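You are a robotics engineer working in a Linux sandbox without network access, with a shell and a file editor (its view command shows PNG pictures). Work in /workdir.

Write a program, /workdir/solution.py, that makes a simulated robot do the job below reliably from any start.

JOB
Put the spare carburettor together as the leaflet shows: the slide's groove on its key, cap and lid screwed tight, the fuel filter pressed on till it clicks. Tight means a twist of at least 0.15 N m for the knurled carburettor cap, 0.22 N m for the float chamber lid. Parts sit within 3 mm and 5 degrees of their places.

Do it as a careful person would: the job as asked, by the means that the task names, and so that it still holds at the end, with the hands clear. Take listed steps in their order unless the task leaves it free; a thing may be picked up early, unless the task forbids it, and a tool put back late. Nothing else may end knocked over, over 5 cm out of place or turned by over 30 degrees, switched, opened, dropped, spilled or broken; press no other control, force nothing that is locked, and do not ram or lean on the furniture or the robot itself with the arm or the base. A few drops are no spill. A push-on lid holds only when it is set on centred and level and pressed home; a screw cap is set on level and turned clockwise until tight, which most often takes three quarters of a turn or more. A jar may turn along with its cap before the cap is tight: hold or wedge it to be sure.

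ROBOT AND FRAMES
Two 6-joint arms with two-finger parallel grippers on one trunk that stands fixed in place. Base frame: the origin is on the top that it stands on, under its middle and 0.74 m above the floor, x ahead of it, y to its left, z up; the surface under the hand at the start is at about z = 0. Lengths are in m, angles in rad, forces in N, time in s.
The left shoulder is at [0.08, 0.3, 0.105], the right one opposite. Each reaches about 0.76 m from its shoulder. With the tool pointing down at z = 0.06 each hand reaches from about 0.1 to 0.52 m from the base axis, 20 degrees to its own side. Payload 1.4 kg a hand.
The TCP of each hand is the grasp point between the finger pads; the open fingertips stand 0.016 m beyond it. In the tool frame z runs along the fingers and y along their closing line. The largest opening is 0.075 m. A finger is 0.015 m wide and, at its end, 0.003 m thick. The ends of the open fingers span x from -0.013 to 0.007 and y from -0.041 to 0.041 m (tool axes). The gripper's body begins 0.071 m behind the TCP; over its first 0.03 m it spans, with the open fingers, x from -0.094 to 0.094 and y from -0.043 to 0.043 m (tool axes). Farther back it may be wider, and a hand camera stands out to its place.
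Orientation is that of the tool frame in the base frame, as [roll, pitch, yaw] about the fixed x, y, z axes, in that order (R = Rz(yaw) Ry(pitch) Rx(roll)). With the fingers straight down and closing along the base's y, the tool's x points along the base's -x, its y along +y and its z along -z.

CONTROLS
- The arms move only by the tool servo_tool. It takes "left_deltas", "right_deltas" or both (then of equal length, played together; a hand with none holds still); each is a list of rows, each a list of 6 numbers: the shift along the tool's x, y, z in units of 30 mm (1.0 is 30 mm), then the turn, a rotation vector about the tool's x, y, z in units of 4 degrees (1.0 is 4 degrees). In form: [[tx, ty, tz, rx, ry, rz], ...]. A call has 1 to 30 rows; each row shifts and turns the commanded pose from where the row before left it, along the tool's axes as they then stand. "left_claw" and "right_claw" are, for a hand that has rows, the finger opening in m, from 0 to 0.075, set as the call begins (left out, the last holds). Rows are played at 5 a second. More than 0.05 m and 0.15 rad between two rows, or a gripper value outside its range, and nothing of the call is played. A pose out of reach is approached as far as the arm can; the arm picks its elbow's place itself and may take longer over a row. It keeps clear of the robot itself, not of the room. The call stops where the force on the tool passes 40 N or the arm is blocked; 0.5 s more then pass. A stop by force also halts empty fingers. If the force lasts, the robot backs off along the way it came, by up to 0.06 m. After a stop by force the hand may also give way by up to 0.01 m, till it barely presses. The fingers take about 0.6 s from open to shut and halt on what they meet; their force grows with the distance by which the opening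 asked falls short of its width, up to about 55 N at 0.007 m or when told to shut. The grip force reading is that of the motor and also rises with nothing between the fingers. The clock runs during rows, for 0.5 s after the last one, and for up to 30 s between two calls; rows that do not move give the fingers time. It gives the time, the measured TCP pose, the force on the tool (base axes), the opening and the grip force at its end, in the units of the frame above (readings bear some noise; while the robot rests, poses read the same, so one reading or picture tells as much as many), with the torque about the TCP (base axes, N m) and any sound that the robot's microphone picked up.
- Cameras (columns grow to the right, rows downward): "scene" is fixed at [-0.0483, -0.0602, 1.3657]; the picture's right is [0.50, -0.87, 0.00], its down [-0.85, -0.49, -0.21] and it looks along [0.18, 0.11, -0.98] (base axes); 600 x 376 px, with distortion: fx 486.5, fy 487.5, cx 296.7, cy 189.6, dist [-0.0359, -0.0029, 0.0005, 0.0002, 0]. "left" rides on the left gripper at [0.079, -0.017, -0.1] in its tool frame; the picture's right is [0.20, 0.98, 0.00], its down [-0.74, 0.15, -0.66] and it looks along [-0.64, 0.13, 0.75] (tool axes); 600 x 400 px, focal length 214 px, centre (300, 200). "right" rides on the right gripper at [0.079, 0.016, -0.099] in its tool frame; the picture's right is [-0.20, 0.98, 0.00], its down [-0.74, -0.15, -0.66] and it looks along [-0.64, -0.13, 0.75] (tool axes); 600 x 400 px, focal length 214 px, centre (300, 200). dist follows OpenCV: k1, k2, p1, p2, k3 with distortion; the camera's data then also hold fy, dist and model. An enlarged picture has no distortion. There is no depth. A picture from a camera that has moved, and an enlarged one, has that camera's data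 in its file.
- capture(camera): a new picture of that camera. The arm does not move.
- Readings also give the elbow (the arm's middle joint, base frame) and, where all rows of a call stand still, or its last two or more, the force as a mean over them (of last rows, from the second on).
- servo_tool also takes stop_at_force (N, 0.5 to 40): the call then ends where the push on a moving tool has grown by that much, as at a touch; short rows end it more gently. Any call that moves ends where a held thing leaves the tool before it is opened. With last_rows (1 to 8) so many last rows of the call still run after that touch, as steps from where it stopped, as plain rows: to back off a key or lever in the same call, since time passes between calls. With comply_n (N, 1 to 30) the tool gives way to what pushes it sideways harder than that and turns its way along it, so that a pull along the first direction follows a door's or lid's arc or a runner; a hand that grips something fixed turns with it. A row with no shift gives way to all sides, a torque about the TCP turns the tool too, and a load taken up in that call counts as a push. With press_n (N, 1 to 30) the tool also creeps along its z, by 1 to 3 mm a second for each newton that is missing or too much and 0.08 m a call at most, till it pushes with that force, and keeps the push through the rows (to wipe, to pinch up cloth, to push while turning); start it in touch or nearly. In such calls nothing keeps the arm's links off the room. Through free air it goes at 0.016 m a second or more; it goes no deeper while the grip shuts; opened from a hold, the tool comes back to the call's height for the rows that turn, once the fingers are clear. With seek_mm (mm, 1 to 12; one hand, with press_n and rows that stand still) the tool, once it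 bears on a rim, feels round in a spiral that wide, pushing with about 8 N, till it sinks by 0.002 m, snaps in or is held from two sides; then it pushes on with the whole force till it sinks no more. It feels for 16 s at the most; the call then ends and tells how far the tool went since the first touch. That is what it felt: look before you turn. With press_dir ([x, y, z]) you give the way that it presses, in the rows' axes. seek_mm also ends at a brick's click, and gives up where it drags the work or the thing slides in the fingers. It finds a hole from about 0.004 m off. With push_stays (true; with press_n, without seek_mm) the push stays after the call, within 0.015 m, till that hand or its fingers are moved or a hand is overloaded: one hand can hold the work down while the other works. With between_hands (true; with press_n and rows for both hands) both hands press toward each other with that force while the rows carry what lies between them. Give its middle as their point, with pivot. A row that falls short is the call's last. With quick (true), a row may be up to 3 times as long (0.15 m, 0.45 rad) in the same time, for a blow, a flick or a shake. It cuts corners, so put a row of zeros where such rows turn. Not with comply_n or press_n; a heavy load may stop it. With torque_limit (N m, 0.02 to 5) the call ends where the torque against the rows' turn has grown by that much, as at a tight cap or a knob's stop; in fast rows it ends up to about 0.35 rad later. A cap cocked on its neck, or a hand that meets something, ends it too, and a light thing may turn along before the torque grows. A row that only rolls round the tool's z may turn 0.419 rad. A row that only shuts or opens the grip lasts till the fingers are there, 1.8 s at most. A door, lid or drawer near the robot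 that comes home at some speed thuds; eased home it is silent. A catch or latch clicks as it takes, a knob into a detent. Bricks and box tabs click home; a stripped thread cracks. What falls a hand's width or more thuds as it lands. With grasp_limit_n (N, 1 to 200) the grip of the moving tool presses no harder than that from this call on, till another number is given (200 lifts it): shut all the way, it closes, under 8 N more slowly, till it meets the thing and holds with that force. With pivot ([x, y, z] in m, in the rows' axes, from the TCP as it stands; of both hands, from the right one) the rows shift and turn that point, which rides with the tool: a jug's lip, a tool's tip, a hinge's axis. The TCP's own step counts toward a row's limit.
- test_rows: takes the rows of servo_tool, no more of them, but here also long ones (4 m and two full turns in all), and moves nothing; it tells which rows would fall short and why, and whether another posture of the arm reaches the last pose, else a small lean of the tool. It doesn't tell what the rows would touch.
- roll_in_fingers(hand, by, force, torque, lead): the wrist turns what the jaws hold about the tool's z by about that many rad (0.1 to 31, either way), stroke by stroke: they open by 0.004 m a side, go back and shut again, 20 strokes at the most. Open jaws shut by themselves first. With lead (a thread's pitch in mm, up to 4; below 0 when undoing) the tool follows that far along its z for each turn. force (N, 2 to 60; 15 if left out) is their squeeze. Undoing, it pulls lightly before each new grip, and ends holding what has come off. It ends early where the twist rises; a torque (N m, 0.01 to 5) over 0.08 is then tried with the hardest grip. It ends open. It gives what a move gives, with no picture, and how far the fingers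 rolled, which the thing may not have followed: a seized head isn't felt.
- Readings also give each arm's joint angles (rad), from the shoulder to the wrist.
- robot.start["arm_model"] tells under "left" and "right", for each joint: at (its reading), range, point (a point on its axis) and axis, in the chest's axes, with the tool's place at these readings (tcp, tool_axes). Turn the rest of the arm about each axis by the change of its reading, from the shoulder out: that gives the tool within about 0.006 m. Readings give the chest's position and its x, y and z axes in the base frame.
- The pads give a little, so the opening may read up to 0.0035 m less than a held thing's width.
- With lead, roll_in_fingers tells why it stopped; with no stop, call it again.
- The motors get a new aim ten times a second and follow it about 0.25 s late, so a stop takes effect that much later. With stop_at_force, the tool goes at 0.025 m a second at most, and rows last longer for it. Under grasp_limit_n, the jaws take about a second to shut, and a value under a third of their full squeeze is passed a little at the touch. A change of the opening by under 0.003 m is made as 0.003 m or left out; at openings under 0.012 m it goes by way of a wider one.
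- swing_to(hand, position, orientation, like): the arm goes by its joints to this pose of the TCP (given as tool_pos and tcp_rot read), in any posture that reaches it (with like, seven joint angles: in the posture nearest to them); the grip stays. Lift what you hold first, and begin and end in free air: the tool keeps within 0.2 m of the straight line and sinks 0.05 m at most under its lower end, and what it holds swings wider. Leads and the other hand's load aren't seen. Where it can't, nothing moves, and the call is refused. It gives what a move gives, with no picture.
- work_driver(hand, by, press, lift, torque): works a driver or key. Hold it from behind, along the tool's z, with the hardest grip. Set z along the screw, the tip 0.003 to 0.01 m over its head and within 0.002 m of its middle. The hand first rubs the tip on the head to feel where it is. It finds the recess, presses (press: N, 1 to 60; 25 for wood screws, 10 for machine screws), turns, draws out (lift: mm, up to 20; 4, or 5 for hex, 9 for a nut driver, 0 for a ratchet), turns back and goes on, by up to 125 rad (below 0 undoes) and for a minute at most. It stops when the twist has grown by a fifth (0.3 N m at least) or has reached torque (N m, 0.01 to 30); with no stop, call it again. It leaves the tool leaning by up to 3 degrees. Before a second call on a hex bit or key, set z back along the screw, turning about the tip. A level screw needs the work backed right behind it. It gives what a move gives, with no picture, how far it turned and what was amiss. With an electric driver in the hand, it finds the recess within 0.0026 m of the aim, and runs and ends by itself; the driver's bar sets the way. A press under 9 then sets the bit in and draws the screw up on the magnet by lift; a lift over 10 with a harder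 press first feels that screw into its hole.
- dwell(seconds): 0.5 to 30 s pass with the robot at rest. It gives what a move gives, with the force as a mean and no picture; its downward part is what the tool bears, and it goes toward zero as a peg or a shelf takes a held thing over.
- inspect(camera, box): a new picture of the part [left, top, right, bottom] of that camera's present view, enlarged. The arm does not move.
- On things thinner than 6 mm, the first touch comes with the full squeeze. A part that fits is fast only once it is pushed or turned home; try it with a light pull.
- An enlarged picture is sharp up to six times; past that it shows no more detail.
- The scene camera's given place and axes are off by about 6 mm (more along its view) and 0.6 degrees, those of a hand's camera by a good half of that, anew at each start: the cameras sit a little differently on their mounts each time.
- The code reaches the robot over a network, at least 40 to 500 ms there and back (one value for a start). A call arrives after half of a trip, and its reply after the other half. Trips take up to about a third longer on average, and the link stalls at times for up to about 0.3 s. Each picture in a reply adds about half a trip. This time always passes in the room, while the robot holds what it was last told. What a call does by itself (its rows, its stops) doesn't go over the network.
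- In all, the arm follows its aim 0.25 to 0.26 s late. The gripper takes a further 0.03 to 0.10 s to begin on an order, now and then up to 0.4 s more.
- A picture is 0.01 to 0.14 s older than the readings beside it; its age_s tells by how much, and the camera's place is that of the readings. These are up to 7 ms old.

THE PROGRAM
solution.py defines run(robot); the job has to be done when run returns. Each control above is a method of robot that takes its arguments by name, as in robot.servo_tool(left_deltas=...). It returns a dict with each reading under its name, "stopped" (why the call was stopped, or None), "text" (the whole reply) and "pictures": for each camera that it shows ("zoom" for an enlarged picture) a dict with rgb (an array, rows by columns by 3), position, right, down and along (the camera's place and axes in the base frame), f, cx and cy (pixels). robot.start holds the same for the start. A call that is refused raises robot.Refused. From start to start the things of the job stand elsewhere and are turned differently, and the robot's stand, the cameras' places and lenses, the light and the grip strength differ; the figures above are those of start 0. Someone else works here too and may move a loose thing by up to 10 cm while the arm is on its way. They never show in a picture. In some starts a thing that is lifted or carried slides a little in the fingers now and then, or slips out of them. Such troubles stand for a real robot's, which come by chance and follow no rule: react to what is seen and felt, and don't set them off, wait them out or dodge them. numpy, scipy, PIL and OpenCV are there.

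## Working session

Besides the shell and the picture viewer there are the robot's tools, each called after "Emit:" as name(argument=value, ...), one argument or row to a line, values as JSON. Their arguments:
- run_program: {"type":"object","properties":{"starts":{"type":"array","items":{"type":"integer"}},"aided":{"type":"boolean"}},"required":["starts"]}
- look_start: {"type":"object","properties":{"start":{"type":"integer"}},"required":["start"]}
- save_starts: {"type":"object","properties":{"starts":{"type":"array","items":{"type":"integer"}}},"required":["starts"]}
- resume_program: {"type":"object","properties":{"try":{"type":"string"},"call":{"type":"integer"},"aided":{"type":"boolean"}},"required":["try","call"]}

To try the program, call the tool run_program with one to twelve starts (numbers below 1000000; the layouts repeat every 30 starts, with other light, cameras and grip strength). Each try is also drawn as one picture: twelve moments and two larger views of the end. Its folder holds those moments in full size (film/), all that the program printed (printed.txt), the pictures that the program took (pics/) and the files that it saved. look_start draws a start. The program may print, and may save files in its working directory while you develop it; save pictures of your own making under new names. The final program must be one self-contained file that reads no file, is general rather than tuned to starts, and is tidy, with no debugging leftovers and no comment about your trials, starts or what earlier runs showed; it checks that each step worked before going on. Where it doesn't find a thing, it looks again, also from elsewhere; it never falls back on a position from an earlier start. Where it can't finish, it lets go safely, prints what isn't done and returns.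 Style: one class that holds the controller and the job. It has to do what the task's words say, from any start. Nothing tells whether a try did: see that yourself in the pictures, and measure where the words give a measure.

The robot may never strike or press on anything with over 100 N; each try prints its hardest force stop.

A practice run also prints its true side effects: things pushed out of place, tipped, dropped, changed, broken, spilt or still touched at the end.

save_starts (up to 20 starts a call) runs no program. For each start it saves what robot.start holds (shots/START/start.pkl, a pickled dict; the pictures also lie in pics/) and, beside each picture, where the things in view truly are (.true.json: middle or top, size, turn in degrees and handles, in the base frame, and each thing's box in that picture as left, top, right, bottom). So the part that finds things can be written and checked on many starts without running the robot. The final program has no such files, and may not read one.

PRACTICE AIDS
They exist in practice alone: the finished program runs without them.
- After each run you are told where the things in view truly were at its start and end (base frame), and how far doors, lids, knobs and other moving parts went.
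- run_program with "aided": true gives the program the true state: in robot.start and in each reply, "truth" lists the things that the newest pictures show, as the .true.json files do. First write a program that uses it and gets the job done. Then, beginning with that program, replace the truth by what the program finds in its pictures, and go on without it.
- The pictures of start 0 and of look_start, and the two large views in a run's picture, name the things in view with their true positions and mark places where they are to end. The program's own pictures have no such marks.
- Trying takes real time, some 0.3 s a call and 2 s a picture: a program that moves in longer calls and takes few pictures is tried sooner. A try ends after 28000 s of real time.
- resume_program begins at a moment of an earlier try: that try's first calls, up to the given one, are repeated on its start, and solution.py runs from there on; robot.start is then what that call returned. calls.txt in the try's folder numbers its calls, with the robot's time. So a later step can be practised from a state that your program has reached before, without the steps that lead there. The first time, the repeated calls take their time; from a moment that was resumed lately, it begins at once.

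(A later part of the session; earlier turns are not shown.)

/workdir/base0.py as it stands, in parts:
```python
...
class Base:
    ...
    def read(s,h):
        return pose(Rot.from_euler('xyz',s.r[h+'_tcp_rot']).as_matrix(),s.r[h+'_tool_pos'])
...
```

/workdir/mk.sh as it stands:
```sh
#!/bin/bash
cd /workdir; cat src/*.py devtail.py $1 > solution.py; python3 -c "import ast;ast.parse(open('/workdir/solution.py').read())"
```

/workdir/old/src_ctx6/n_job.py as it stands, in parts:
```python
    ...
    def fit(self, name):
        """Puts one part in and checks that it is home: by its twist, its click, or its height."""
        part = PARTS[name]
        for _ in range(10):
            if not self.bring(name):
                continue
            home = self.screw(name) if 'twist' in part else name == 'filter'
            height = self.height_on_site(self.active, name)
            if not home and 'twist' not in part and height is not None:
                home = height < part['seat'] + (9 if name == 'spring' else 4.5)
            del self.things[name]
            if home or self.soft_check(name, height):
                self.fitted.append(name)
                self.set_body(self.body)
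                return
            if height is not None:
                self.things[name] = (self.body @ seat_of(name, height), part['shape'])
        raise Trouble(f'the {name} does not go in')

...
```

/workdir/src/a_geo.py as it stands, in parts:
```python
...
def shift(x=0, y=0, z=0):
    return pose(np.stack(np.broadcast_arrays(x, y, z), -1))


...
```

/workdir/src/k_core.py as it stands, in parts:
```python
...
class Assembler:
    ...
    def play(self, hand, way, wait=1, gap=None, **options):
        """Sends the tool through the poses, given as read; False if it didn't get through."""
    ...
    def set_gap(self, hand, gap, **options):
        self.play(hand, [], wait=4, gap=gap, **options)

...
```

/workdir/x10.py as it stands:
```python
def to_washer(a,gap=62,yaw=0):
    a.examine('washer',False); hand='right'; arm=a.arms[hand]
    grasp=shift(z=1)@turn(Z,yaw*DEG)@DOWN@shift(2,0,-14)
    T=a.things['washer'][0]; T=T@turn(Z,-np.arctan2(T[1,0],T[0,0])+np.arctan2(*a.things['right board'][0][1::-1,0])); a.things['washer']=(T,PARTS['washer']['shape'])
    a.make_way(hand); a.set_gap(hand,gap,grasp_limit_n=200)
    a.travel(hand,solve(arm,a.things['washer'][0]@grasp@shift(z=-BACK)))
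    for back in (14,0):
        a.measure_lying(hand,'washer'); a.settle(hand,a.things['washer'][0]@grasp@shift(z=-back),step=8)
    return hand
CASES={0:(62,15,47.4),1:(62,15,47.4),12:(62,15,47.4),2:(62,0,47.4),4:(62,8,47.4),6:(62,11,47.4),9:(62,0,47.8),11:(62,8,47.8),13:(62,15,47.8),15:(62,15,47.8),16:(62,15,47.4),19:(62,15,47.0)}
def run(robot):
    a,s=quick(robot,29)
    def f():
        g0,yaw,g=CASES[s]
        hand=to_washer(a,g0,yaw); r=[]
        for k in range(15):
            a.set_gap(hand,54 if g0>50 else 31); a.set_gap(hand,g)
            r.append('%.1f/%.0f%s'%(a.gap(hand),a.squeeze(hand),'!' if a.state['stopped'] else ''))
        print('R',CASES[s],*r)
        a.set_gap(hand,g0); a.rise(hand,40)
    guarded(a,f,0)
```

Emit:
run_program(
  starts=[0,1,2,4,6,9,11,12,13,15,16,19],
  aided=true,
)

```text
start 0: the program ran to its end; ended at 85 s after 46 calls; force stops 0; side effects: cb gasket broken; picture: runs/038_start0/film.png
truly, at the start (base frame, m): spare carburettor middle [0.285, 0.077, 0.046], turned -90.0 degrees; throttle slide middle [0.207, 0.473, 0.017], turned -106.0 degrees; jet needle middle [0.385, 0.297, 0.033], turned -90.0 degrees; slide spring middle [0.391, 0.221, 0.005], turned -11.0 degrees; brass float middle [0.197, -0.235, 0.018], turned -164.0 degrees; red fibre washer middle [0.3, -0.233, 0.018], turned -90.0 degrees; float chamber lid middle [0.405, -0.192, 0.022], turned -144.0 degrees; fuel filter middle [0.461, -0.055, 0.01], turned -133.0 degrees; slide parts board middle [0.345, 0.342, 0.023], turned -90.0 degrees; float parts board middle [0.345, -0.188, 0.01], turned -90.0 degrees; carburettor leaflet middle [0.614, 0.039, 0.133], turned -95.0 degrees
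truly, at the end (base frame, m): spare carburettor middle [0.285, 0.077, 0.046], turned -90.0 degrees; jet needle middle [0.385, 0.297, 0.033], turned -90.0 degrees; slide spring middle [0.391, 0.221, 0.005], turned -11.0 degrees; brass float middle [0.197, -0.235, 0.018], turned -164.0 degrees; red fibre washer middle [0.301, -0.234, 0.018], turned -89.0 degrees; knurled carburettor cap middle [0.252, 0.4, 0.022], turned -18.0 degrees; float chamber lid middle [0.405, -0.192, 0.022], turned -144.0 degrees; fuel filter middle [0.461, -0.055, 0.01], turned -133.0 degrees; float parts board middle [0.345, -0.188, 0.01], turned -90.0 degrees; slide parts board middle [0.345, 0.342, 0.023], turned -90.0 degrees; carburettor leaflet middle [0.614, 0.039, 0.133], turned -95.0 degrees
[]

start 1: the program ran to its end; ended at 78 s after 45 calls; force stops 0; side effects: cb gasket broken; picture: runs/038_start1/film.png
truly, at the start (base frame, m): spare carburettor middle [0.235, 0.027, 0.046], turned -90.0 degrees; throttle slide middle [0.242, 0.366, 0.026], turned -124.0 degrees; slide spring middle [0.39, 0.193, 0.013], turned 37.0 degrees; brass float middle [0.14, -0.191, 0.018], turned 129.0 degrees; red fibre washer middle [0.25, -0.283, 0.018], turned -90.0 degrees; knurled carburettor cap middle [0.335, 0.174, 0.013], turned 56.0 degrees; float chamber lid middle [0.178, -0.264, 0.018], turned -86.0 degrees; fuel filter middle [0.285, -0.097, 0.01], turned 102.0 degrees; float parts board middle [0.295, -0.238, 0.01], turned -90.0 degrees; slide parts board middle [0.244, 0.347, 0.023], turned -78.0 degrees; carburettor leaflet middle [0.517, -0.027, 0.133], turned -91.0 degrees
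truly, at the end (base frame, m): spare carburettor middle [0.235, 0.027, 0.046], turned -90.0 degrees; throttle slide middle [0.242, 0.366, 0.026], turned -124.0 degrees; slide spring middle [0.39, 0.193, 0.013], turned 37.0 degrees; brass float middle [0.14, -0.191, 0.018], turned 129.0 degrees; red fibre washer middle [0.25, -0.282, 0.018], turned -89.0 degrees; knurled carburettor cap middle [0.335, 0.174, 0.013], turned 56.0 degrees; float chamber lid middle [0.178, -0.264, 0.018], turned -86.0 degrees; fuel filter middle [0.285, -0.097, 0.01], turned 102.0 degrees; float parts board middle [0.295, -0.238, 0.01], turned -90.0 degrees; slide parts board middle [0.244, 0.347, 0.023], turned -78.0 degrees; carburettor leaflet middle [0.517, -0.027, 0.133], turned -91.0 degrees
[]

start 2: the program ran to its end; ended at 84 s after 47 calls; force stops 0; side effects: none; picture: runs/038_start2/film.png
truly, at the start (base frame, m): spare carburettor middle [0.235, 0.027, 0.046], turned -90.0 degrees; throttle slide middle [0.437, 0.43, 0.017], turned -107.0 degrees; jet needle middle [0.335, 0.247, 0.033], turned -90.0 degrees; slide spring middle [0.321, 0.133, 0.013], turned 14.0 degrees; brass float middle [0.367, -0.114, 0.018], turned 117.0 degrees; red fibre washer middle [0.23, -0.292, 0.018], turned -92.0 degrees; knurled carburettor cap middle [0.447, 0.357, 0.013], turned 97.0 degrees; float chamber lid middle [0.225, -0.141, 0.021], turned 90.0 degrees; fuel filter middle [0.143, -0.247, 0.01], turned 68.0 degrees; slide parts board middle [0.295, 0.292, 0.023], turned -90.0 degrees; float parts board middle [0.277, -0.249, 0.01], turned -92.0 degrees; carburettor leaflet middle [0.537, 0.031, 0.133], turned -98.0 degrees
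truly, at the end (base frame, m): spare carburettor middle [0.235, 0.027, 0.046], turned -90.0 degrees; throttle slide middle [0.437, 0.43, 0.017], turned -107.0 degrees; jet needle middle [0.335, 0.247, 0.033], turned -90.0 degrees; slide spring middle [0.321, 0.133, 0.013], turned 14.0 degrees; brass float middle [0.367, -0.114, 0.018], turned 117.0 degrees; red fibre washer middle [0.23, -0.293, 0.018], turned -92.0 degrees; knurled carburettor cap middle [0.447, 0.357, 0.013], turned 97.0 degrees; float chamber lid middle [0.225, -0.141, 0.021], turned 90.0 degrees; fuel filter middle [0.143, -0.247, 0.01], turned 68.0 degrees; float parts board middle [0.277, -0.249, 0.01], turned -92.0 degrees; slide parts board middle [0.295, 0.292, 0.023], turned -90.0 degrees; carburettor leaflet middle [0.537, 0.031, 0.133], turned -98.0 degrees
[]

start 4: the program ran to its end; ended at 77 s after 46 calls; force stops 0; side effects: none; picture: runs/038_start4/film.png
truly, at the start (base frame, m): spare carburettor middle [0.285, 0.077, 0.046], turned -90.0 degrees; throttle slide middle [0.411, 0.209, 0.017], turned 27.0 degrees; jet needle middle [0.385, 0.297, 0.033], turned -90.0 degrees; slide spring middle [0.223, 0.287, 0.013], turned -99.0 degrees; brass float middle [0.266, -0.058, 0.018], turned -120.0 degrees; red fibre washer middle [0.273, -0.251, 0.018], turned -84.0 degrees; knurled carburettor cap middle [0.468, 0.38, 0.013], turned 13.0 degrees; float chamber lid middle [0.486, -0.221, 0.013], turned 141.0 degrees; fuel filter middle [0.305, -0.326, 0.01], turned 47.0 degrees; slide parts board middle [0.345, 0.342, 0.023], turned -90.0 degrees; float parts board middle [0.313, -0.202, 0.01], turned -84.0 degrees; carburettor leaflet middle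 [0.609, 0.089, 0.133], turned -95.0 degrees
truly, at the end (base frame, m): spare carburettor middle [0.285, 0.077, 0.046], turned -90.0 degrees; throttle slide middle [0.411, 0.209, 0.017], turned 27.0 degrees; jet needle middle [0.385, 0.297, 0.033], turned -90.0 degrees; slide spring middle [0.223, 0.287, 0.013], turned -99.0 degrees; brass float middle [0.266, -0.058, 0.018], turned -120.0 degrees; red fibre washer middle [0.273, -0.251, 0.018], turned -84.0 degrees; knurled carburettor cap middle [0.468, 0.38, 0.013], turned 13.0 degrees; float chamber lid middle [0.486, -0.221, 0.013], turned 141.0 degrees; fuel filter middle [0.305, -0.326, 0.01], turned 47.0 degrees; float parts board middle [0.313, -0.202, 0.01], turned -84.0 degrees; slide parts board middle [0.345, 0.342, 0.023], turned -90.0 degrees; carburettor leaflet middle [0.609, 0.089, 0.133], turned -95.0 degrees
[]

start 6: the program ran to its end; ended at 91 s after 47 calls; force stops 0; side effects: none; picture: runs/038_start6/film.png
truly, at the start (base frame, m): spare carburettor middle [0.285, 0.027, 0.046], turned -90.0 degrees; throttle slide middle [0.325, 0.398, 0.026], turned 42.0 degrees; jet needle middle [0.364, 0.303, 0.033], turned -87.0 degrees; slide spring middle [0.349, 0.341, 0.022], turned 41.0 degrees; brass float middle [0.266, -0.381, 0.018], turned 174.0 degrees; red fibre washer middle [0.3, -0.283, 0.018], turned -90.0 degrees; knurled carburettor cap middle [0.405, 0.32, 0.022], turned -109.0 degrees; float chamber lid middle [0.391, -0.229, 0.022], turned -105.0 degrees; fuel filter middle [0.22, -0.278, 0.01], turned 101.0 degrees; float parts board middle [0.345, -0.238, 0.01], turned -90.0 degrees; slide parts board middle [0.322, 0.346, 0.023],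 turned -87.0 degrees; carburettor leaflet middle [0.586, -0.101, 0.133], turned -94.0 degrees
truly, at the end (base frame, m): spare carburettor middle [0.285, 0.027, 0.046], turned -90.0 degrees; throttle slide middle [0.325, 0.398, 0.026], turned 42.0 degrees; jet needle middle [0.364, 0.303, 0.033], turned -87.0 degrees; slide spring middle [0.349, 0.341, 0.022], turned 41.0 degrees; brass float middle [0.266, -0.381, 0.018], turned 174.0 degrees; red fibre washer middle [0.3, -0.283, 0.018], turned -90.0 degrees; knurled carburettor cap middle [0.405, 0.32, 0.022], turned -109.0 degrees; float chamber lid middle [0.391, -0.229, 0.022], turned -105.0 degrees; fuel filter middle [0.22, -0.278, 0.01], turned 101.0 degrees; float parts board middle [0.345, -0.238, 0.01], turned -90.0 degrees; slide parts board middle [0.322, 0.346, 0.023], turned -87.0 degrees; carburettor leaflet middle [0.586, -0.101, 0.133], turned -94.0 degrees
[]

start 9: the program ran to its end; ended at 84 s after 45 calls; force stops 0; side effects: cb gasket broken; picture: runs/038_start9/film.png
truly, at the start (base frame, m): spare carburettor middle [0.235, 0.077, 0.046], turned -90.0 degrees; throttle slide middle [0.334, 0.323, 0.026], turned -25.0 degrees; slide spring middle [0.305, 0.405, 0.022], turned 28.0 degrees; brass float middle [0.286, -0.071, 0.018], turned 58.0 degrees; red fibre washer middle [0.254, -0.266, 0.018], turned -83.0 degrees; knurled carburettor cap middle [0.306, 0.506, 0.019], turned -28.0 degrees; float chamber lid middle [0.343, -0.227, 0.022], turned 48.0 degrees; fuel filter middle [0.248, -0.342, 0.011], turned -90.0 degrees; float parts board middle [0.293, -0.216, 0.01], turned -83.0 degrees; slide parts board middle [0.273, 0.398, 0.023],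 turned -122.0 degrees; carburettor leaflet middle [0.535, 0.018, 0.133], turned -94.0 degrees
truly, at the end (base frame, m): spare carburettor middle [0.235, 0.077, 0.046], turned -90.0 degrees; throttle slide middle [0.334, 0.323, 0.026], turned -25.0 degrees; slide spring middle [0.305, 0.405, 0.022], turned 28.0 degrees; brass float middle [0.286, -0.071, 0.018], turned 58.0 degrees; red fibre washer middle [0.254, -0.266, 0.018], turned -83.0 degrees; knurled carburettor cap middle [0.306, 0.506, 0.019], turned -28.0 degrees; float chamber lid middle [0.343, -0.227, 0.022], turned 48.0 degrees; fuel filter middle [0.247, -0.342, 0.011], turned -120.0 degrees; float parts board middle [0.293, -0.216, 0.01], turned -83.0 degrees; slide parts board middle [0.273, 0.398, 0.023], turned -122.0 degrees; carburettor leaflet middle [0.535, 0.018, 0.133], turned -94.0 degrees
[]

start 11: the program ran to its end; ended at 87 s after 47 calls; force stops 0; side effects: none; picture: runs/038_start11/film.png
truly, at the start (base frame, m): spare carburettor middle [0.285, -0.073, 0.046], turned -90.0 degrees; throttle slide middle [0.283, 0.299, 0.026], turned -175.0 degrees; jet needle middle [0.372, 0.167, 0.033], turned -94.0 degrees; slide spring middle [0.355, 0.204, 0.022], turned 65.0 degrees; brass float middle [0.238, -0.199, 0.018], turned 16.0 degrees; red fibre washer middle [0.3, -0.383, 0.018], turned -90.0 degrees; knurled carburettor cap middle [0.493, 0.259, 0.013], turned -99.0 degrees; float chamber lid middle [0.461, -0.193, 0.013], turned 77.0 degrees; fuel filter middle [0.364, -0.463, 0.01], turned -29.0 degrees; float parts board middle [0.345, -0.338, 0.01], turned -90.0 degrees; slide parts board middle [0.335, 0.215, 0.023], turned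 -94.0 degrees; carburettor leaflet middle [0.625, -0.079, 0.133], turned -90.0 degrees
truly, at the end (base frame, m): spare carburettor middle [0.285, -0.073, 0.046], turned -90.0 degrees; throttle slide middle [0.283, 0.299, 0.026], turned -175.0 degrees; jet needle middle [0.372, 0.167, 0.033], turned -94.0 degrees; slide spring middle [0.355, 0.204, 0.022], turned 65.0 degrees; brass float middle [0.238, -0.199, 0.018], turned 16.0 degrees; red fibre washer middle [0.3, -0.383, 0.018], turned -90.0 degrees; knurled carburettor cap middle [0.493, 0.259, 0.013], turned -99.0 degrees; float chamber lid middle [0.461, -0.193, 0.013], turned 77.0 degrees; fuel filter middle [0.364, -0.463, 0.01], turned -29.0 degrees; float parts board middle [0.345, -0.338, 0.01], turned -90.0 degrees; slide parts board middle [0.335, 0.215, 0.023], turned -94.0 degrees; carburettor leaflet middle [0.625, -0.079, 0.133], turned -90.0 degrees
[]

start 12: the program ran to its end; ended at 75 s after 43 calls; force stops 0; side effects: none; picture: runs/038_start12/film.png
truly, at the start (base frame, m): spare carburettor middle [0.185, 0.027, 0.046], turned -90.0 degrees; throttle slide middle [0.194, 0.337, 0.026], turned -42.0 degrees; slide spring middle [0.376, 0.296, 0.013], turned -67.0 degrees; brass float middle [0.337, -0.165, 0.027], turned 125.0 degrees; red fibre washer middle [0.2, -0.283, 0.018], turned -90.0 degrees; knurled carburettor cap middle [0.288, 0.228, 0.022], turned -94.0 degrees; float chamber lid middle [0.153, -0.393, 0.013], turned -30.0 degrees; fuel filter middle [0.209, -0.175, 0.019], turned -62.0 degrees; float parts board middle [0.245, -0.238, 0.01], turned -90.0 degrees; slide parts board middle [0.22, 0.312, 0.023], turned -90.0 degrees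; carburettor leaflet middle [0.488, -0.037, 0.133], turned -90.0 degrees
truly, at the end (base frame, m): spare carburettor middle [0.185, 0.027, 0.046], turned -90.0 degrees; throttle slide middle [0.194, 0.337, 0.026], turned -42.0 degrees; slide spring middle [0.376, 0.296, 0.013], turned -67.0 degrees; brass float middle [0.337, -0.165, 0.027], turned 125.0 degrees; red fibre washer middle [0.2, -0.283, 0.018], turned -90.0 degrees; knurled carburettor cap middle [0.288, 0.228, 0.022], turned -94.0 degrees; float chamber lid middle [0.153, -0.393, 0.013], turned -30.0 degrees; fuel filter middle [0.209, -0.175, 0.019], turned -62.0 degrees; float parts board middle [0.245, -0.238, 0.01], turned -90.0 degrees; slide parts board middle [0.22, 0.312, 0.023], turned -90.0 degrees; carburettor leaflet middle [0.488, -0.037, 0.133], turned -90.0 degrees
[]

start 13: the program ran to its end; ended at 78 s after 46 calls; force stops 0; side effects: cb gasket broken; picture: runs/038_start13/film.png
truly, at the start (base frame, m): spare carburettor middle [0.285, 0.027, 0.046], turned -90.0 degrees; throttle slide middle [0.195, 0.408, 0.017], turned 23.0 degrees; jet needle middle [0.385, 0.247, 0.033], turned -90.0 degrees; slide spring middle [0.199, 0.264, 0.013], turned 8.0 degrees; brass float middle [0.229, -0.137, 0.023], turned 49.0 degrees; red fibre washer middle [0.265, -0.29, 0.018], turned -76.0 degrees; knurled carburettor cap middle [0.485, 0.302, 0.013], turned 16.0 degrees; float chamber lid middle [0.305, -0.124, 0.02], turned -65.0 degrees; fuel filter middle [0.202, -0.229, 0.019], turned 12.0 degrees; slide parts board middle [0.345, 0.292, 0.023], turned -90.0 degrees; float parts board middle [0.298, -0.236, 0.01], turned -76.0 degrees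; carburettor leaflet middle [0.588, 0.028, 0.133], turned -91.0 degrees
truly, at the end (base frame, m): spare carburettor middle [0.285, 0.027, 0.046], turned -90.0 degrees; jet needle middle [0.385, 0.247, 0.033], turned -90.0 degrees; slide spring middle [0.199, 0.264, 0.013], turned 8.0 degrees; brass float middle [0.229, -0.137, 0.023], turned 49.0 degrees; red fibre washer middle [0.266, -0.29, 0.018], turned -76.0 degrees; knurled carburettor cap middle [0.485, 0.302, 0.013], turned 16.0 degrees; float chamber lid middle [0.305, -0.124, 0.02], turned -65.0 degrees; fuel filter middle [0.202, -0.229, 0.019], turned 12.0 degrees; float parts board middle [0.298, -0.236, 0.01], turned -76.0 degrees; slide parts board middle [0.345, 0.292, 0.023], turned -90.0 degrees; carburettor leaflet middle [0.588, 0.028, 0.133], turned -91.0 degrees
[]

start 15: the program ran to its end; ended at 89 s after 46 calls; force stops 0; side effects: cb gasket broken; picture: runs/038_start15/film.png
truly, at the start (base frame, m): spare carburettor middle [0.285, -0.073, 0.046], turned -90.0 degrees; throttle slide middle [0.307, 0.342, 0.017], turned -116.0 degrees; jet needle middle [0.385, 0.147, 0.033], turned -90.0 degrees; slide spring middle [0.443, 0.071, 0.013], turned -28.0 degrees; brass float middle [0.403, -0.243, 0.027], turned 145.0 degrees; red fibre washer middle [0.3, -0.383, 0.018], turned -90.0 degrees; knurled carburettor cap middle [0.462, 0.271, 0.013], turned -61.0 degrees; float chamber lid middle [0.484, -0.326, 0.013], turned 119.0 degrees; fuel filter middle [0.217, -0.35, 0.01], turned -167.0 degrees; float parts board middle [0.345, -0.338, 0.01], turned -90.0 degrees; slide parts board middle [0.345, 0.192, 0.023], turned -90.0 degrees; carburettor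 leaflet middle [0.602, 0.005, 0.133], turned -92.0 degrees
truly, at the end (base frame, m): spare carburettor middle [0.285, -0.073, 0.046], turned -90.0 degrees; throttle slide middle [0.307, 0.342, 0.017], turned -116.0 degrees; jet needle middle [0.385, 0.147, 0.033], turned -90.0 degrees; slide spring middle [0.443, 0.071, 0.013], turned -28.0 degrees; red fibre washer middle [0.3, -0.383, 0.018], turned -90.0 degrees; knurled carburettor cap middle [0.462, 0.271, 0.013], turned -61.0 degrees; float chamber lid middle [0.484, -0.326, 0.013], turned 119.0 degrees; fuel filter middle [0.217, -0.35, 0.01], turned -167.0 degrees; float parts board middle [0.345, -0.338, 0.01], turned -90.0 degrees; slide parts board middle [0.345, 0.192, 0.023], turned -90.0 degrees
[]

start 16: the program ran to its end; ended at 78 s after 47 calls; force stops 0; side effects: none; picture: runs/038_start16/film.png
truly, at the start (base frame, m): spare carburettor middle [0.285, -0.023, 0.046], turned -90.0 degrees; throttle slide middle [0.215, 0.191, 0.017], turned 71.0 degrees; jet needle middle [0.385, 0.197, 0.033], turned -90.0 degrees; slide spring middle [0.279, 0.379, 0.013], turned -172.0 degrees; brass float middle [0.274, -0.207, 0.027], turned 170.0 degrees; red fibre washer middle [0.296, -0.326, 0.018], turned -85.0 degrees; knurled carburettor cap middle [0.389, 0.341, 0.022], turned 98.0 degrees; float chamber lid middle [0.195, -0.358, 0.013], turned 134.0 degrees; fuel filter middle [0.488, -0.163, 0.01], turned 80.0 degrees; slide parts board middle [0.345, 0.242, 0.023], turned -90.0 degrees; float parts board middle [0.337, -0.278, 0.01], turned -85.0 degrees; carburettor leaflet middle [0.63, -0.04, 0.133], turned -91.0 degrees
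truly, at the end (base frame, m): spare carburettor middle [0.285, -0.023, 0.046], turned -90.0 degrees; throttle slide middle [0.215, 0.191, 0.017], turned 71.0 degrees; jet needle middle [0.385, 0.197, 0.033], turned -90.0 degrees; slide spring middle [0.279, 0.379, 0.013], turned -172.0 degrees; brass float middle [0.274, -0.207, 0.027], turned 170.0 degrees; red fibre washer middle [0.296, -0.327, 0.018], turned -85.0 degrees; knurled carburettor cap middle [0.389, 0.341, 0.022], turned 98.0 degrees; float chamber lid middle [0.195, -0.358, 0.013], turned 134.0 degrees; fuel filter middle [0.488, -0.163, 0.01], turned 80.0 degrees; float parts board middle [0.337, -0.278, 0.01], turned -85.0 degrees; slide parts board middle [0.345, 0.242, 0.023], turned -90.0 degrees; carburettor leaflet middle [0.63, -0.04, 0.133], turned -91.0 degrees
[]

start 19: the program ran to its end; ended at 84 s after 47 calls; force stops 0; side effects: none; picture: runs/038_start19/film.png
truly, at the start (base frame, m): spare carburettor middle [0.285, 0.127, 0.046], turned -90.0 degrees; jet needle middle [0.346, 0.391, 0.033], turned -81.0 degrees; slide spring middle [0.274, 0.378, 0.022], turned 98.0 degrees; brass float middle [0.266, -0.022, 0.018], turned 94.0 degrees; red fibre washer middle [0.298, -0.215, 0.018], turned -91.0 degrees; knurled carburettor cap middle [0.398, 0.491, 0.018], turned -112.0 degrees; float chamber lid middle [0.387, -0.081, 0.022], turned 139.0 degrees; fuel filter middle [0.314, -0.109, 0.019], turned 83.0 degrees; float parts board middle [0.344, -0.17, 0.01], turned -91.0 degrees; slide parts board middle [0.299, 0.428, 0.023], turned -81.0 degrees; carburettor leaflet middle [0.595, 0.21, 0.133], turned -81.0 degrees
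truly, at the end (base frame, m): spare carburettor middle [0.285, 0.127, 0.046], turned -90.0 degrees; throttle slide middle [0.177, 0.409, 0.01], turned -81.0 degrees; jet needle middle [0.346, 0.391, 0.033], turned -81.0 degrees; slide spring middle [0.274, 0.378, 0.022], turned 98.0 degrees; brass float middle [0.266, -0.022, 0.018], turned 94.0 degrees; red fibre washer middle [0.298, -0.214, 0.018], turned -91.0 degrees; knurled carburettor cap middle [0.398, 0.491, 0.018], turned -112.0 degrees; float chamber lid middle [0.387, -0.081, 0.022], turned 139.0 degrees; fuel filter middle [0.315, -0.109, 0.019], turned 24.0 degrees; float parts board middle [0.344, -0.17, 0.01], turned -91.0 degrees; slide parts board middle [0.299, 0.428, 0.023], turned -81.0 degrees; carburettor leaflet middle [0.595, 0.21, 0.133], turned -81.0 degrees
[]
```

```bash
cd /workdir; for s in 0 1 2 4 6 9 11 12 13 15 16 19; do echo -n "$s "; grep -E '^R |Error' runs/038_start$s/out.txt; done
```

```text
0 R (62, 15, 47.4) 48.8/15 48.6/14 48.6/14 48.8/12 48.8/12 48.8/12 48.8/12 48.8/11 48.8/11 48.8/12 48.8/11 48.8/12 48.8/12 48.8/12 48.8/12
1 R (62, 15, 47.4) 49.0/10 49.0/11 48.6/11 48.6/12 48.6/11 48.6/11 48.6/11 48.6/11 48.6/11 48.6/12 48.6/12 48.6/11 48.6/12 48.6/12 48.6/11
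2 R (62, 0, 47.4) 50.3/14 50.3/15 50.3/16 50.3/15 50.3/15 50.3/15 50.3/15 50.3/15 50.3/15 50.3/15 50.3/15 50.3/15 50.3/15 50.3/15 50.3/15
4 R (62, 8, 47.4) 49.3/16 49.3/12 49.3/15 49.3/12 49.3/16 49.3/12 49.3/16 49.3/11 49.3/15 49.3/11 49.3/11 49.3/11 49.3/11 49.3/11 49.3/11
6 R (62, 11, 47.4) 48.6/16 48.6/16 48.6/15 48.6/16 48.6/15 48.6/15 48.6/16 48.6/16 48.6/15 48.6/15 48.6/15 48.6/15 48.6/15 48.6/15 48.6/15
9 R (62, 0, 47.8) 49.9/21 49.9/25 49.9/24 49.9/25 49.9/25 49.9/24 49.9/25 49.9/25 49.9/24 49.9/24 49.9/25 49.9/24 49.9/25 49.9/24 49.9/25
11 R (62, 8, 47.8) 49.2/16 49.2/14 49.6/12 49.6/11 49.6/12 49.6/11 49.6/11 49.6/11 49.6/11 49.6/11 49.6/11 49.6/11 49.6/11 49.6/12 49.6/11
12 R (62, 15, 47.4) 46.9/0 46.9/0 46.9/0 46.9/0 46.9/0 46.9/0 46.9/0 46.9/0 46.9/0 46.9/0 46.9/0 46.9/0 46.9/0 46.9/0 46.9/0
13 R (62, 15, 47.8) 48.8/7 48.8/11 48.8/11 48.8/11 48.8/11 48.8/11 48.8/11 48.8/11 48.8/11 48.8/11 48.8/11 48.8/11 48.8/12 48.8/12 48.8/11
15 R (62, 15, 47.8) 48.8/12 48.8/12 48.8/12 48.8/12 48.8/12 48.8/12 48.8/12 48.8/12 48.8/12 48.8/12 48.8/11 48.8/12 48.8/12 48.8/12 48.8/11
16 R (62, 15, 47.4) 49.8/19 49.8/19 49.8/19 49.8/19 49.8/19 49.8/19 49.8/18 49.8/19 49.8/19 49.8/19 49.8/19 49.8/19 49.8/19 49.8/19 49.8/19
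19 R (62, 15, 47.0) 48.8/19 48.8/18 48.8/19 48.8/19 48.8/19 48.8/19 48.8/18 48.8/19 48.8/19 48.8/19 48.8/19 48.8/19 48.8/19 48.8/19 48.8/19
```

```bash
cd /workdir; ls runs/038_start12; grep -v '^R' runs/038_start12/out.txt | cut -c1-160; python3 - <<'E'
import re
s=open('x10.py').read()
s=re.sub(r'CASES=.*','CASES={0:(62,15,46.8),1:(62,0,48.4),12:(62,0,48.4),13:(62,15,46.8),15:(62,0,48.4),2:(62,0,49.3),4:(62,0,49.3),11:(62,0,49.3),16:(62,0,49.3)}',s)
s=s.replace('shift(2,0,-14)','shift(2,0,-12.5)')
open('x10.py','w').write(s)
E
./mk.sh x10.py
```

```text
calls.txt
film
film.png
log.pkl
out.txt
pics
printed.txt
solution.py
   13 #5 spot 0.81 washer [ 208.04 -287.29   18.  ] 3.59
   20 #8 lying washer 0.74 [ 0.81 -0.48 -1.25 -0.63 -3.77  0.83]
   ! servo_tool None ["right hand out of reach, approached as far as the arm can: row 2 (row 2: the arm would meet the robot's body; short by 0.003 m and 0.0 ra
   21 #10 lying washer 0.73 [ 0.69 -0.27 -0.01 -0.01 -0.13  0.47]
   ! servo_tool None ["right hand out of reach, approached as far as the arm can: row 1 (row 1: the arm would meet the robot's body; short by 0.008 m and 0.017 
```

Emit:
run_program(
  starts=[0,1,13,15,2,4,16],
  aided=true,
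)

```text
start 0: the program ran to its end; ended at 84 s after 46 calls; force stops 0; side effects: none; picture: runs/039_start0/film.png
truly, at the start (base frame, m): spare carburettor middle [0.285, 0.077, 0.046], turned -90.0 degrees; throttle slide middle [0.207, 0.473, 0.017], turned -106.0 degrees; jet needle middle [0.385, 0.297, 0.033], turned -90.0 degrees; slide spring middle [0.391, 0.221, 0.005], turned -11.0 degrees; brass float middle [0.197, -0.235, 0.018], turned -164.0 degrees; red fibre washer middle [0.3, -0.233, 0.018], turned -90.0 degrees; float chamber lid middle [0.405, -0.192, 0.022], turned -144.0 degrees; fuel filter middle [0.461, -0.055, 0.01], turned -133.0 degrees; slide parts board middle [0.345, 0.342, 0.023], turned -90.0 degrees; float parts board middle [0.345, -0.188, 0.01], turned -90.0 degrees; carburettor leaflet middle [0.614, 0.039, 0.133], turned -95.0 degrees
truly, at the end (base frame, m): spare carburettor middle [0.285, 0.077, 0.046], turned -90.0 degrees; jet needle middle [0.385, 0.297, 0.033], turned -90.0 degrees; slide spring middle [0.391, 0.221, 0.005], turned -11.0 degrees; brass float middle [0.197, -0.235, 0.018], turned -164.0 degrees; red fibre washer middle [0.3, -0.233, 0.018], turned -90.0 degrees; knurled carburettor cap middle [0.252, 0.4, 0.022], turned -18.0 degrees; float chamber lid middle [0.405, -0.192, 0.022], turned -144.0 degrees; fuel filter middle [0.461, -0.055, 0.01], turned -133.0 degrees; float parts board middle [0.345, -0.188, 0.01], turned -90.0 degrees; slide parts board middle [0.345, 0.342, 0.023], turned -90.0 degrees; carburettor leaflet middle [0.614, 0.039, 0.133], turned -95.0 degrees
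[]

start 1: the program ran to its end; ended at 76 s after 47 calls; force stops 0; side effects: none; picture: runs/039_start1/film.png
truly, at the start (base frame, m): spare carburettor middle [0.235, 0.027, 0.046], turned -90.0 degrees; throttle slide middle [0.242, 0.366, 0.026], turned -124.0 degrees; slide spring middle [0.39, 0.193, 0.013], turned 37.0 degrees; brass float middle [0.14, -0.191, 0.018], turned 129.0 degrees; red fibre washer middle [0.25, -0.283, 0.018], turned -90.0 degrees; knurled carburettor cap middle [0.335, 0.174, 0.013], turned 56.0 degrees; float chamber lid middle [0.178, -0.264, 0.018], turned -86.0 degrees; fuel filter middle [0.285, -0.097, 0.01], turned 102.0 degrees; float parts board middle [0.295, -0.238, 0.01], turned -90.0 degrees; slide parts board middle [0.244, 0.347, 0.023], turned -78.0 degrees; carburettor leaflet middle [0.517, -0.027, 0.133], turned -91.0 degrees
truly, at the end (base frame, m): spare carburettor middle [0.235, 0.027, 0.046], turned -90.0 degrees; throttle slide middle [0.242, 0.366, 0.026], turned -124.0 degrees; slide spring middle [0.39, 0.193, 0.013], turned 37.0 degrees; brass float middle [0.14, -0.191, 0.018], turned 129.0 degrees; red fibre washer middle [0.25, -0.284, 0.018], turned -90.0 degrees; knurled carburettor cap middle [0.335, 0.174, 0.013], turned 56.0 degrees; float chamber lid middle [0.178, -0.264, 0.018], turned -86.0 degrees; fuel filter middle [0.285, -0.097, 0.01], turned 102.0 degrees; float parts board middle [0.295, -0.238, 0.01], turned -90.0 degrees; slide parts board middle [0.244, 0.347, 0.023], turned -78.0 degrees; carburettor leaflet middle [0.517, -0.027, 0.133], turned -91.0 degrees
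[]

start 13: the program ran to its end; ended at 76 s after 47 calls; force stops 0; side effects: cb gasket broken; picture: runs/039_start13/film.png
truly, at the start (base frame, m): spare carburettor middle [0.285, 0.027, 0.046], turned -90.0 degrees; throttle slide middle [0.195, 0.408, 0.017], turned 23.0 degrees; jet needle middle [0.385, 0.247, 0.033], turned -90.0 degrees; slide spring middle [0.199, 0.264, 0.013], turned 8.0 degrees; brass float middle [0.229, -0.137, 0.023], turned 49.0 degrees; red fibre washer middle [0.265, -0.29, 0.018], turned -76.0 degrees; knurled carburettor cap middle [0.485, 0.302, 0.013], turned 16.0 degrees; float chamber lid middle [0.305, -0.124, 0.02], turned -65.0 degrees; fuel filter middle [0.202, -0.229, 0.019], turned 12.0 degrees; slide parts board middle [0.345, 0.292, 0.023], turned -90.0 degrees; float parts board middle [0.298, -0.236, 0.01], turned -76.0 degrees; carburettor leaflet middle [0.588, 0.028, 0.133], turned -91.0 degrees
truly, at the end (base frame, m): spare carburettor middle [0.285, 0.027, 0.046], turned -90.0 degrees; jet needle middle [0.385, 0.247, 0.033], turned -90.0 degrees; slide spring middle [0.199, 0.264, 0.013], turned 8.0 degrees; brass float middle [0.229, -0.137, 0.023], turned 49.0 degrees; red fibre washer middle [0.265, -0.29, 0.018], turned -76.0 degrees; knurled carburettor cap middle [0.485, 0.302, 0.013], turned 16.0 degrees; float chamber lid middle [0.305, -0.124, 0.02], turned -65.0 degrees; fuel filter middle [0.202, -0.229, 0.019], turned 12.0 degrees; float parts board middle [0.298, -0.236, 0.01], turned -76.0 degrees; slide parts board middle [0.345, 0.292, 0.023], turned -90.0 degrees; carburettor leaflet middle [0.588, 0.028, 0.133], turned -91.0 degrees
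[]

start 15: the program ran to its end; ended at 86 s after 47 calls; force stops 0; side effects: none; picture: runs/039_start15/film.png
truly, at the start (base frame, m): spare carburettor middle [0.285, -0.073, 0.046], turned -90.0 degrees; throttle slide middle [0.307, 0.342, 0.017], turned -116.0 degrees; jet needle middle [0.385, 0.147, 0.033], turned -90.0 degrees; slide spring middle [0.443, 0.071, 0.013], turned -28.0 degrees; brass float middle [0.403, -0.243, 0.027], turned 145.0 degrees; red fibre washer middle [0.3, -0.383, 0.018], turned -90.0 degrees; knurled carburettor cap middle [0.462, 0.271, 0.013], turned -61.0 degrees; float chamber lid middle [0.484, -0.326, 0.013], turned 119.0 degrees; fuel filter middle [0.217, -0.35, 0.01], turned -167.0 degrees; float parts board middle [0.345, -0.338, 0.01], turned -90.0 degrees; slide parts board middle [0.345, 0.192, 0.023], turned -90.0 degrees; carburettor leaflet middle [0.602, 0.005, 0.133], turned -92.0 degrees
truly, at the end (base frame, m): spare carburettor middle [0.285, -0.073, 0.046], turned -90.0 degrees; throttle slide middle [0.307, 0.342, 0.017], turned -116.0 degrees; jet needle middle [0.385, 0.147, 0.033], turned -90.0 degrees; slide spring middle [0.443, 0.071, 0.013], turned -28.0 degrees; brass float middle [0.403, -0.243, 0.027], turned 145.0 degrees; red fibre washer middle [0.3, -0.383, 0.018], turned -90.0 degrees; knurled carburettor cap middle [0.462, 0.271, 0.013], turned -61.0 degrees; float chamber lid middle [0.484, -0.326, 0.013], turned 119.0 degrees; fuel filter middle [0.217, -0.35, 0.01], turned -167.0 degrees; float parts board middle [0.345, -0.338, 0.01], turned -90.0 degrees; slide parts board middle [0.345, 0.192, 0.023], turned -90.0 degrees
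[]

start 2: the program ran to its end; ended at 82 s after 46 calls; force stops 0; side effects: cb gasket broken; picture: runs/039_start2/film.png
truly, at the start (base frame, m): spare carburettor middle [0.235, 0.027, 0.046], turned -90.0 degrees; throttle slide middle [0.437, 0.43, 0.017], turned -107.0 degrees; jet needle middle [0.335, 0.247, 0.033], turned -90.0 degrees; slide spring middle [0.321, 0.133, 0.013], turned 14.0 degrees; brass float middle [0.367, -0.114, 0.018], turned 117.0 degrees; red fibre washer middle [0.23, -0.292, 0.018], turned -92.0 degrees; knurled carburettor cap middle [0.447, 0.357, 0.013], turned 97.0 degrees; float chamber lid middle [0.225, -0.141, 0.021], turned 90.0 degrees; fuel filter middle [0.143, -0.247, 0.01], turned 68.0 degrees; slide parts board middle [0.295, 0.292, 0.023], turned -90.0 degrees; float parts board middle [0.277, -0.249, 0.01], turned -92.0 degrees; carburettor leaflet middle [0.537, 0.031, 0.133], turned -98.0 degrees
truly, at the end (base frame, m): spare carburettor middle [0.235, 0.027, 0.046], turned -90.0 degrees; throttle slide middle [0.437, 0.43, 0.017], turned -107.0 degrees; jet needle middle [0.335, 0.247, 0.033], turned -90.0 degrees; slide spring middle [0.321, 0.133, 0.013], turned 14.0 degrees; brass float middle [0.367, -0.114, 0.018], turned 117.0 degrees; red fibre washer middle [0.23, -0.292, 0.018], turned -92.0 degrees; knurled carburettor cap middle [0.447, 0.357, 0.013], turned 97.0 degrees; float chamber lid middle [0.225, -0.141, 0.021], turned 90.0 degrees; fuel filter middle [0.143, -0.247, 0.01], turned 68.0 degrees; float parts board middle [0.277, -0.249, 0.01], turned -92.0 degrees; slide parts board middle [0.295, 0.292, 0.023], turned -90.0 degrees; carburettor leaflet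 middle [0.537, 0.031, 0.133], turned -98.0 degrees
[]

start 4: the program ran to its end; ended at 80 s after 47 calls; force stops 0; side effects: cb gasket broken; picture: runs/039_start4/film.png
truly, at the start (base frame, m): spare carburettor middle [0.285, 0.077, 0.046], turned -90.0 degrees; throttle slide middle [0.411, 0.209, 0.017], turned 27.0 degrees; jet needle middle [0.385, 0.297, 0.033], turned -90.0 degrees; slide spring middle [0.223, 0.287, 0.013], turned -99.0 degrees; brass float middle [0.266, -0.058, 0.018], turned -120.0 degrees; red fibre washer middle [0.273, -0.251, 0.018], turned -84.0 degrees; knurled carburettor cap middle [0.468, 0.38, 0.013], turned 13.0 degrees; float chamber lid middle [0.486, -0.221, 0.013], turned 141.0 degrees; fuel filter middle [0.305, -0.326, 0.01], turned 47.0 degrees; slide parts board middle [0.345, 0.342, 0.023], turned -90.0 degrees; float parts board middle [0.313, -0.202, 0.01], turned -84.0 degrees; carburettor leaflet middle [0.609, 0.089, 0.133], turned -95.0 degrees
truly, at the end (base frame, m): spare carburettor middle [0.285, 0.077, 0.046], turned -90.0 degrees; throttle slide middle [0.411, 0.209, 0.017], turned 27.0 degrees; jet needle middle [0.385, 0.297, 0.033], turned -90.0 degrees; slide spring middle [0.223, 0.287, 0.013], turned -99.0 degrees; brass float middle [0.266, -0.058, 0.018], turned -120.0 degrees; red fibre washer middle [0.274, -0.251, 0.018], turned -84.0 degrees; knurled carburettor cap middle [0.468, 0.38, 0.013], turned 13.0 degrees; float chamber lid middle [0.486, -0.221, 0.013], turned 141.0 degrees; fuel filter middle [0.305, -0.326, 0.01], turned 47.0 degrees; float parts board middle [0.313, -0.202, 0.01], turned -84.0 degrees; slide parts board middle [0.345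, 0.342, 0.023], turned -90.0 degrees; carburettor leaflet middle [0.609, 0.089, 0.133], turned -95.0 degrees
[]

start 16: the program ran to its end; ended at 76 s after 47 calls; force stops 0; side effects: cb gasket broken; picture: runs/039_start16/film.png
truly, at the start (base frame, m): spare carburettor middle [0.285, -0.023, 0.046], turned -90.0 degrees; throttle slide middle [0.215, 0.191, 0.017], turned 71.0 degrees; jet needle middle [0.385, 0.197, 0.033], turned -90.0 degrees; slide spring middle [0.279, 0.379, 0.013], turned -172.0 degrees; brass float middle [0.274, -0.207, 0.027], turned 170.0 degrees; red fibre washer middle [0.296, -0.326, 0.018], turned -85.0 degrees; knurled carburettor cap middle [0.389, 0.341, 0.022], turned 98.0 degrees; float chamber lid middle [0.195, -0.358, 0.013], turned 134.0 degrees; fuel filter middle [0.488, -0.163, 0.01], turned 80.0 degrees; slide parts board middle [0.345, 0.242, 0.023], turned -90.0 degrees; float parts board middle [0.337, -0.278, 0.01], turned -85.0 degrees; carburettor leaflet middle [0.63, -0.04, 0.133], turned -91.0 degrees
truly, at the end (base frame, m): spare carburettor middle [0.285, -0.023, 0.046], turned -90.0 degrees; throttle slide middle [0.215, 0.191, 0.017], turned 71.0 degrees; jet needle middle [0.385, 0.197, 0.033], turned -90.0 degrees; slide spring middle [0.279, 0.379, 0.013], turned -172.0 degrees; brass float middle [0.274, -0.207, 0.027], turned 170.0 degrees; red fibre washer middle [0.296, -0.327, 0.018], turned -86.0 degrees; knurled carburettor cap middle [0.389, 0.341, 0.022], turned 98.0 degrees; float chamber lid middle [0.195, -0.358, 0.013], turned 134.0 degrees; fuel filter middle [0.488, -0.163, 0.01], turned 80.0 degrees; float parts board middle [0.337, -0.278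, 0.01], turned -85.0 degrees; slide parts board middle [0.345, 0.242, 0.023], turned -90.0 degrees; carburettor leaflet middle [0.63, -0.04, 0.133], turned -91.0 degrees
[]
```

```bash
cd /workdir; for s in 0 1 13 15 2 4 16; do echo -n "$s "; grep -E '^R |Error' runs/039_start$s/out.txt; done
```

```text
0 R (62, 15, 46.8) 49.0/11 48.8/11 48.8/11 48.8/11 49.0/16 49.0/16 49.0/15 49.0/16 49.0/16 49.0/16 49.0/16 49.0/16 49.0/16 49.0/16 49.0/16
1 R (62, 0, 48.4) 50.3/13 50.3/11 50.3/10 50.3/11 50.3/11 50.3/10 50.3/11 50.3/11 50.3/11 50.3/11 50.3/11 50.3/11 50.3/11 50.3/11 50.3/11
13 R (62, 15, 46.8) 48.6/20 48.6/20 48.6/20 48.6/20 48.6/20 48.6/20 48.6/20 48.6/19 48.6/20 48.6/20 48.6/20 48.6/20 48.6/20 48.6/20 48.6/19
15 R (62, 0, 48.4) 50.1/16 50.1/16 50.1/16 50.1/16 50.1/16 50.1/16 50.1/16 50.1/16 50.1/16 50.1/16 50.1/16 50.1/16 50.1/16 50.1/16 50.1/16
2 R (62, 0, 49.3) 50.5/7 50.5/5 50.5/6 50.5/5 50.5/6 50.5/6 50.5/6 50.5/5 50.5/6 50.5/5 50.5/6 50.5/5 50.5/7 50.5/6 50.5/6
4 R (62, 0, 49.3) 50.4/7 50.4/7 50.4/6 50.4/7 50.4/8 50.4/7 50.4/7 50.4/7 50.4/7 50.4/7 50.4/8 50.4/8 50.4/7 50.4/7 50.4/7
16 R (62, 0, 49.3) 50.4/6 50.4/6 50.4/8 50.4/5 50.4/6 50.4/5 50.4/6 50.4/5 50.4/6 50.4/5 50.4/6 50.4/5 50.4/7 50.4/6 50.4/6
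```

```bash
cd /workdir; python3 - <<'E'
import re
s=open('x10.py').read()
s=re.sub(r'CASES=.*','CASES={0:(59,15,0,2),1:(59,15,0,7),2:(59,15,0,10),4:(59,15,0,15),6:(59,15,46,7),9:(59,15,46,12),13:(54,15,46,15),16:(54,15,46,3)}',s)
s=s.replace('g0,yaw,g=CASES[s]','g0,yaw,g,lim=CASES[s]').replace('to_washer(a,g0,yaw)','to_washer(a,62,yaw)')
s=s.replace('a.set_gap(hand,54 if g0>50 else 31); a.set_gap(hand,g)','a.set_gap(hand,g0,grasp_limit_n=200); a.play(hand,[],wait=8,gap=g,grasp_limit_n=lim)').replace('range(15)','range(10)')
open('x10.py','w').write(s)
E
./mk.sh x10.py
```

```text
(no output)
```

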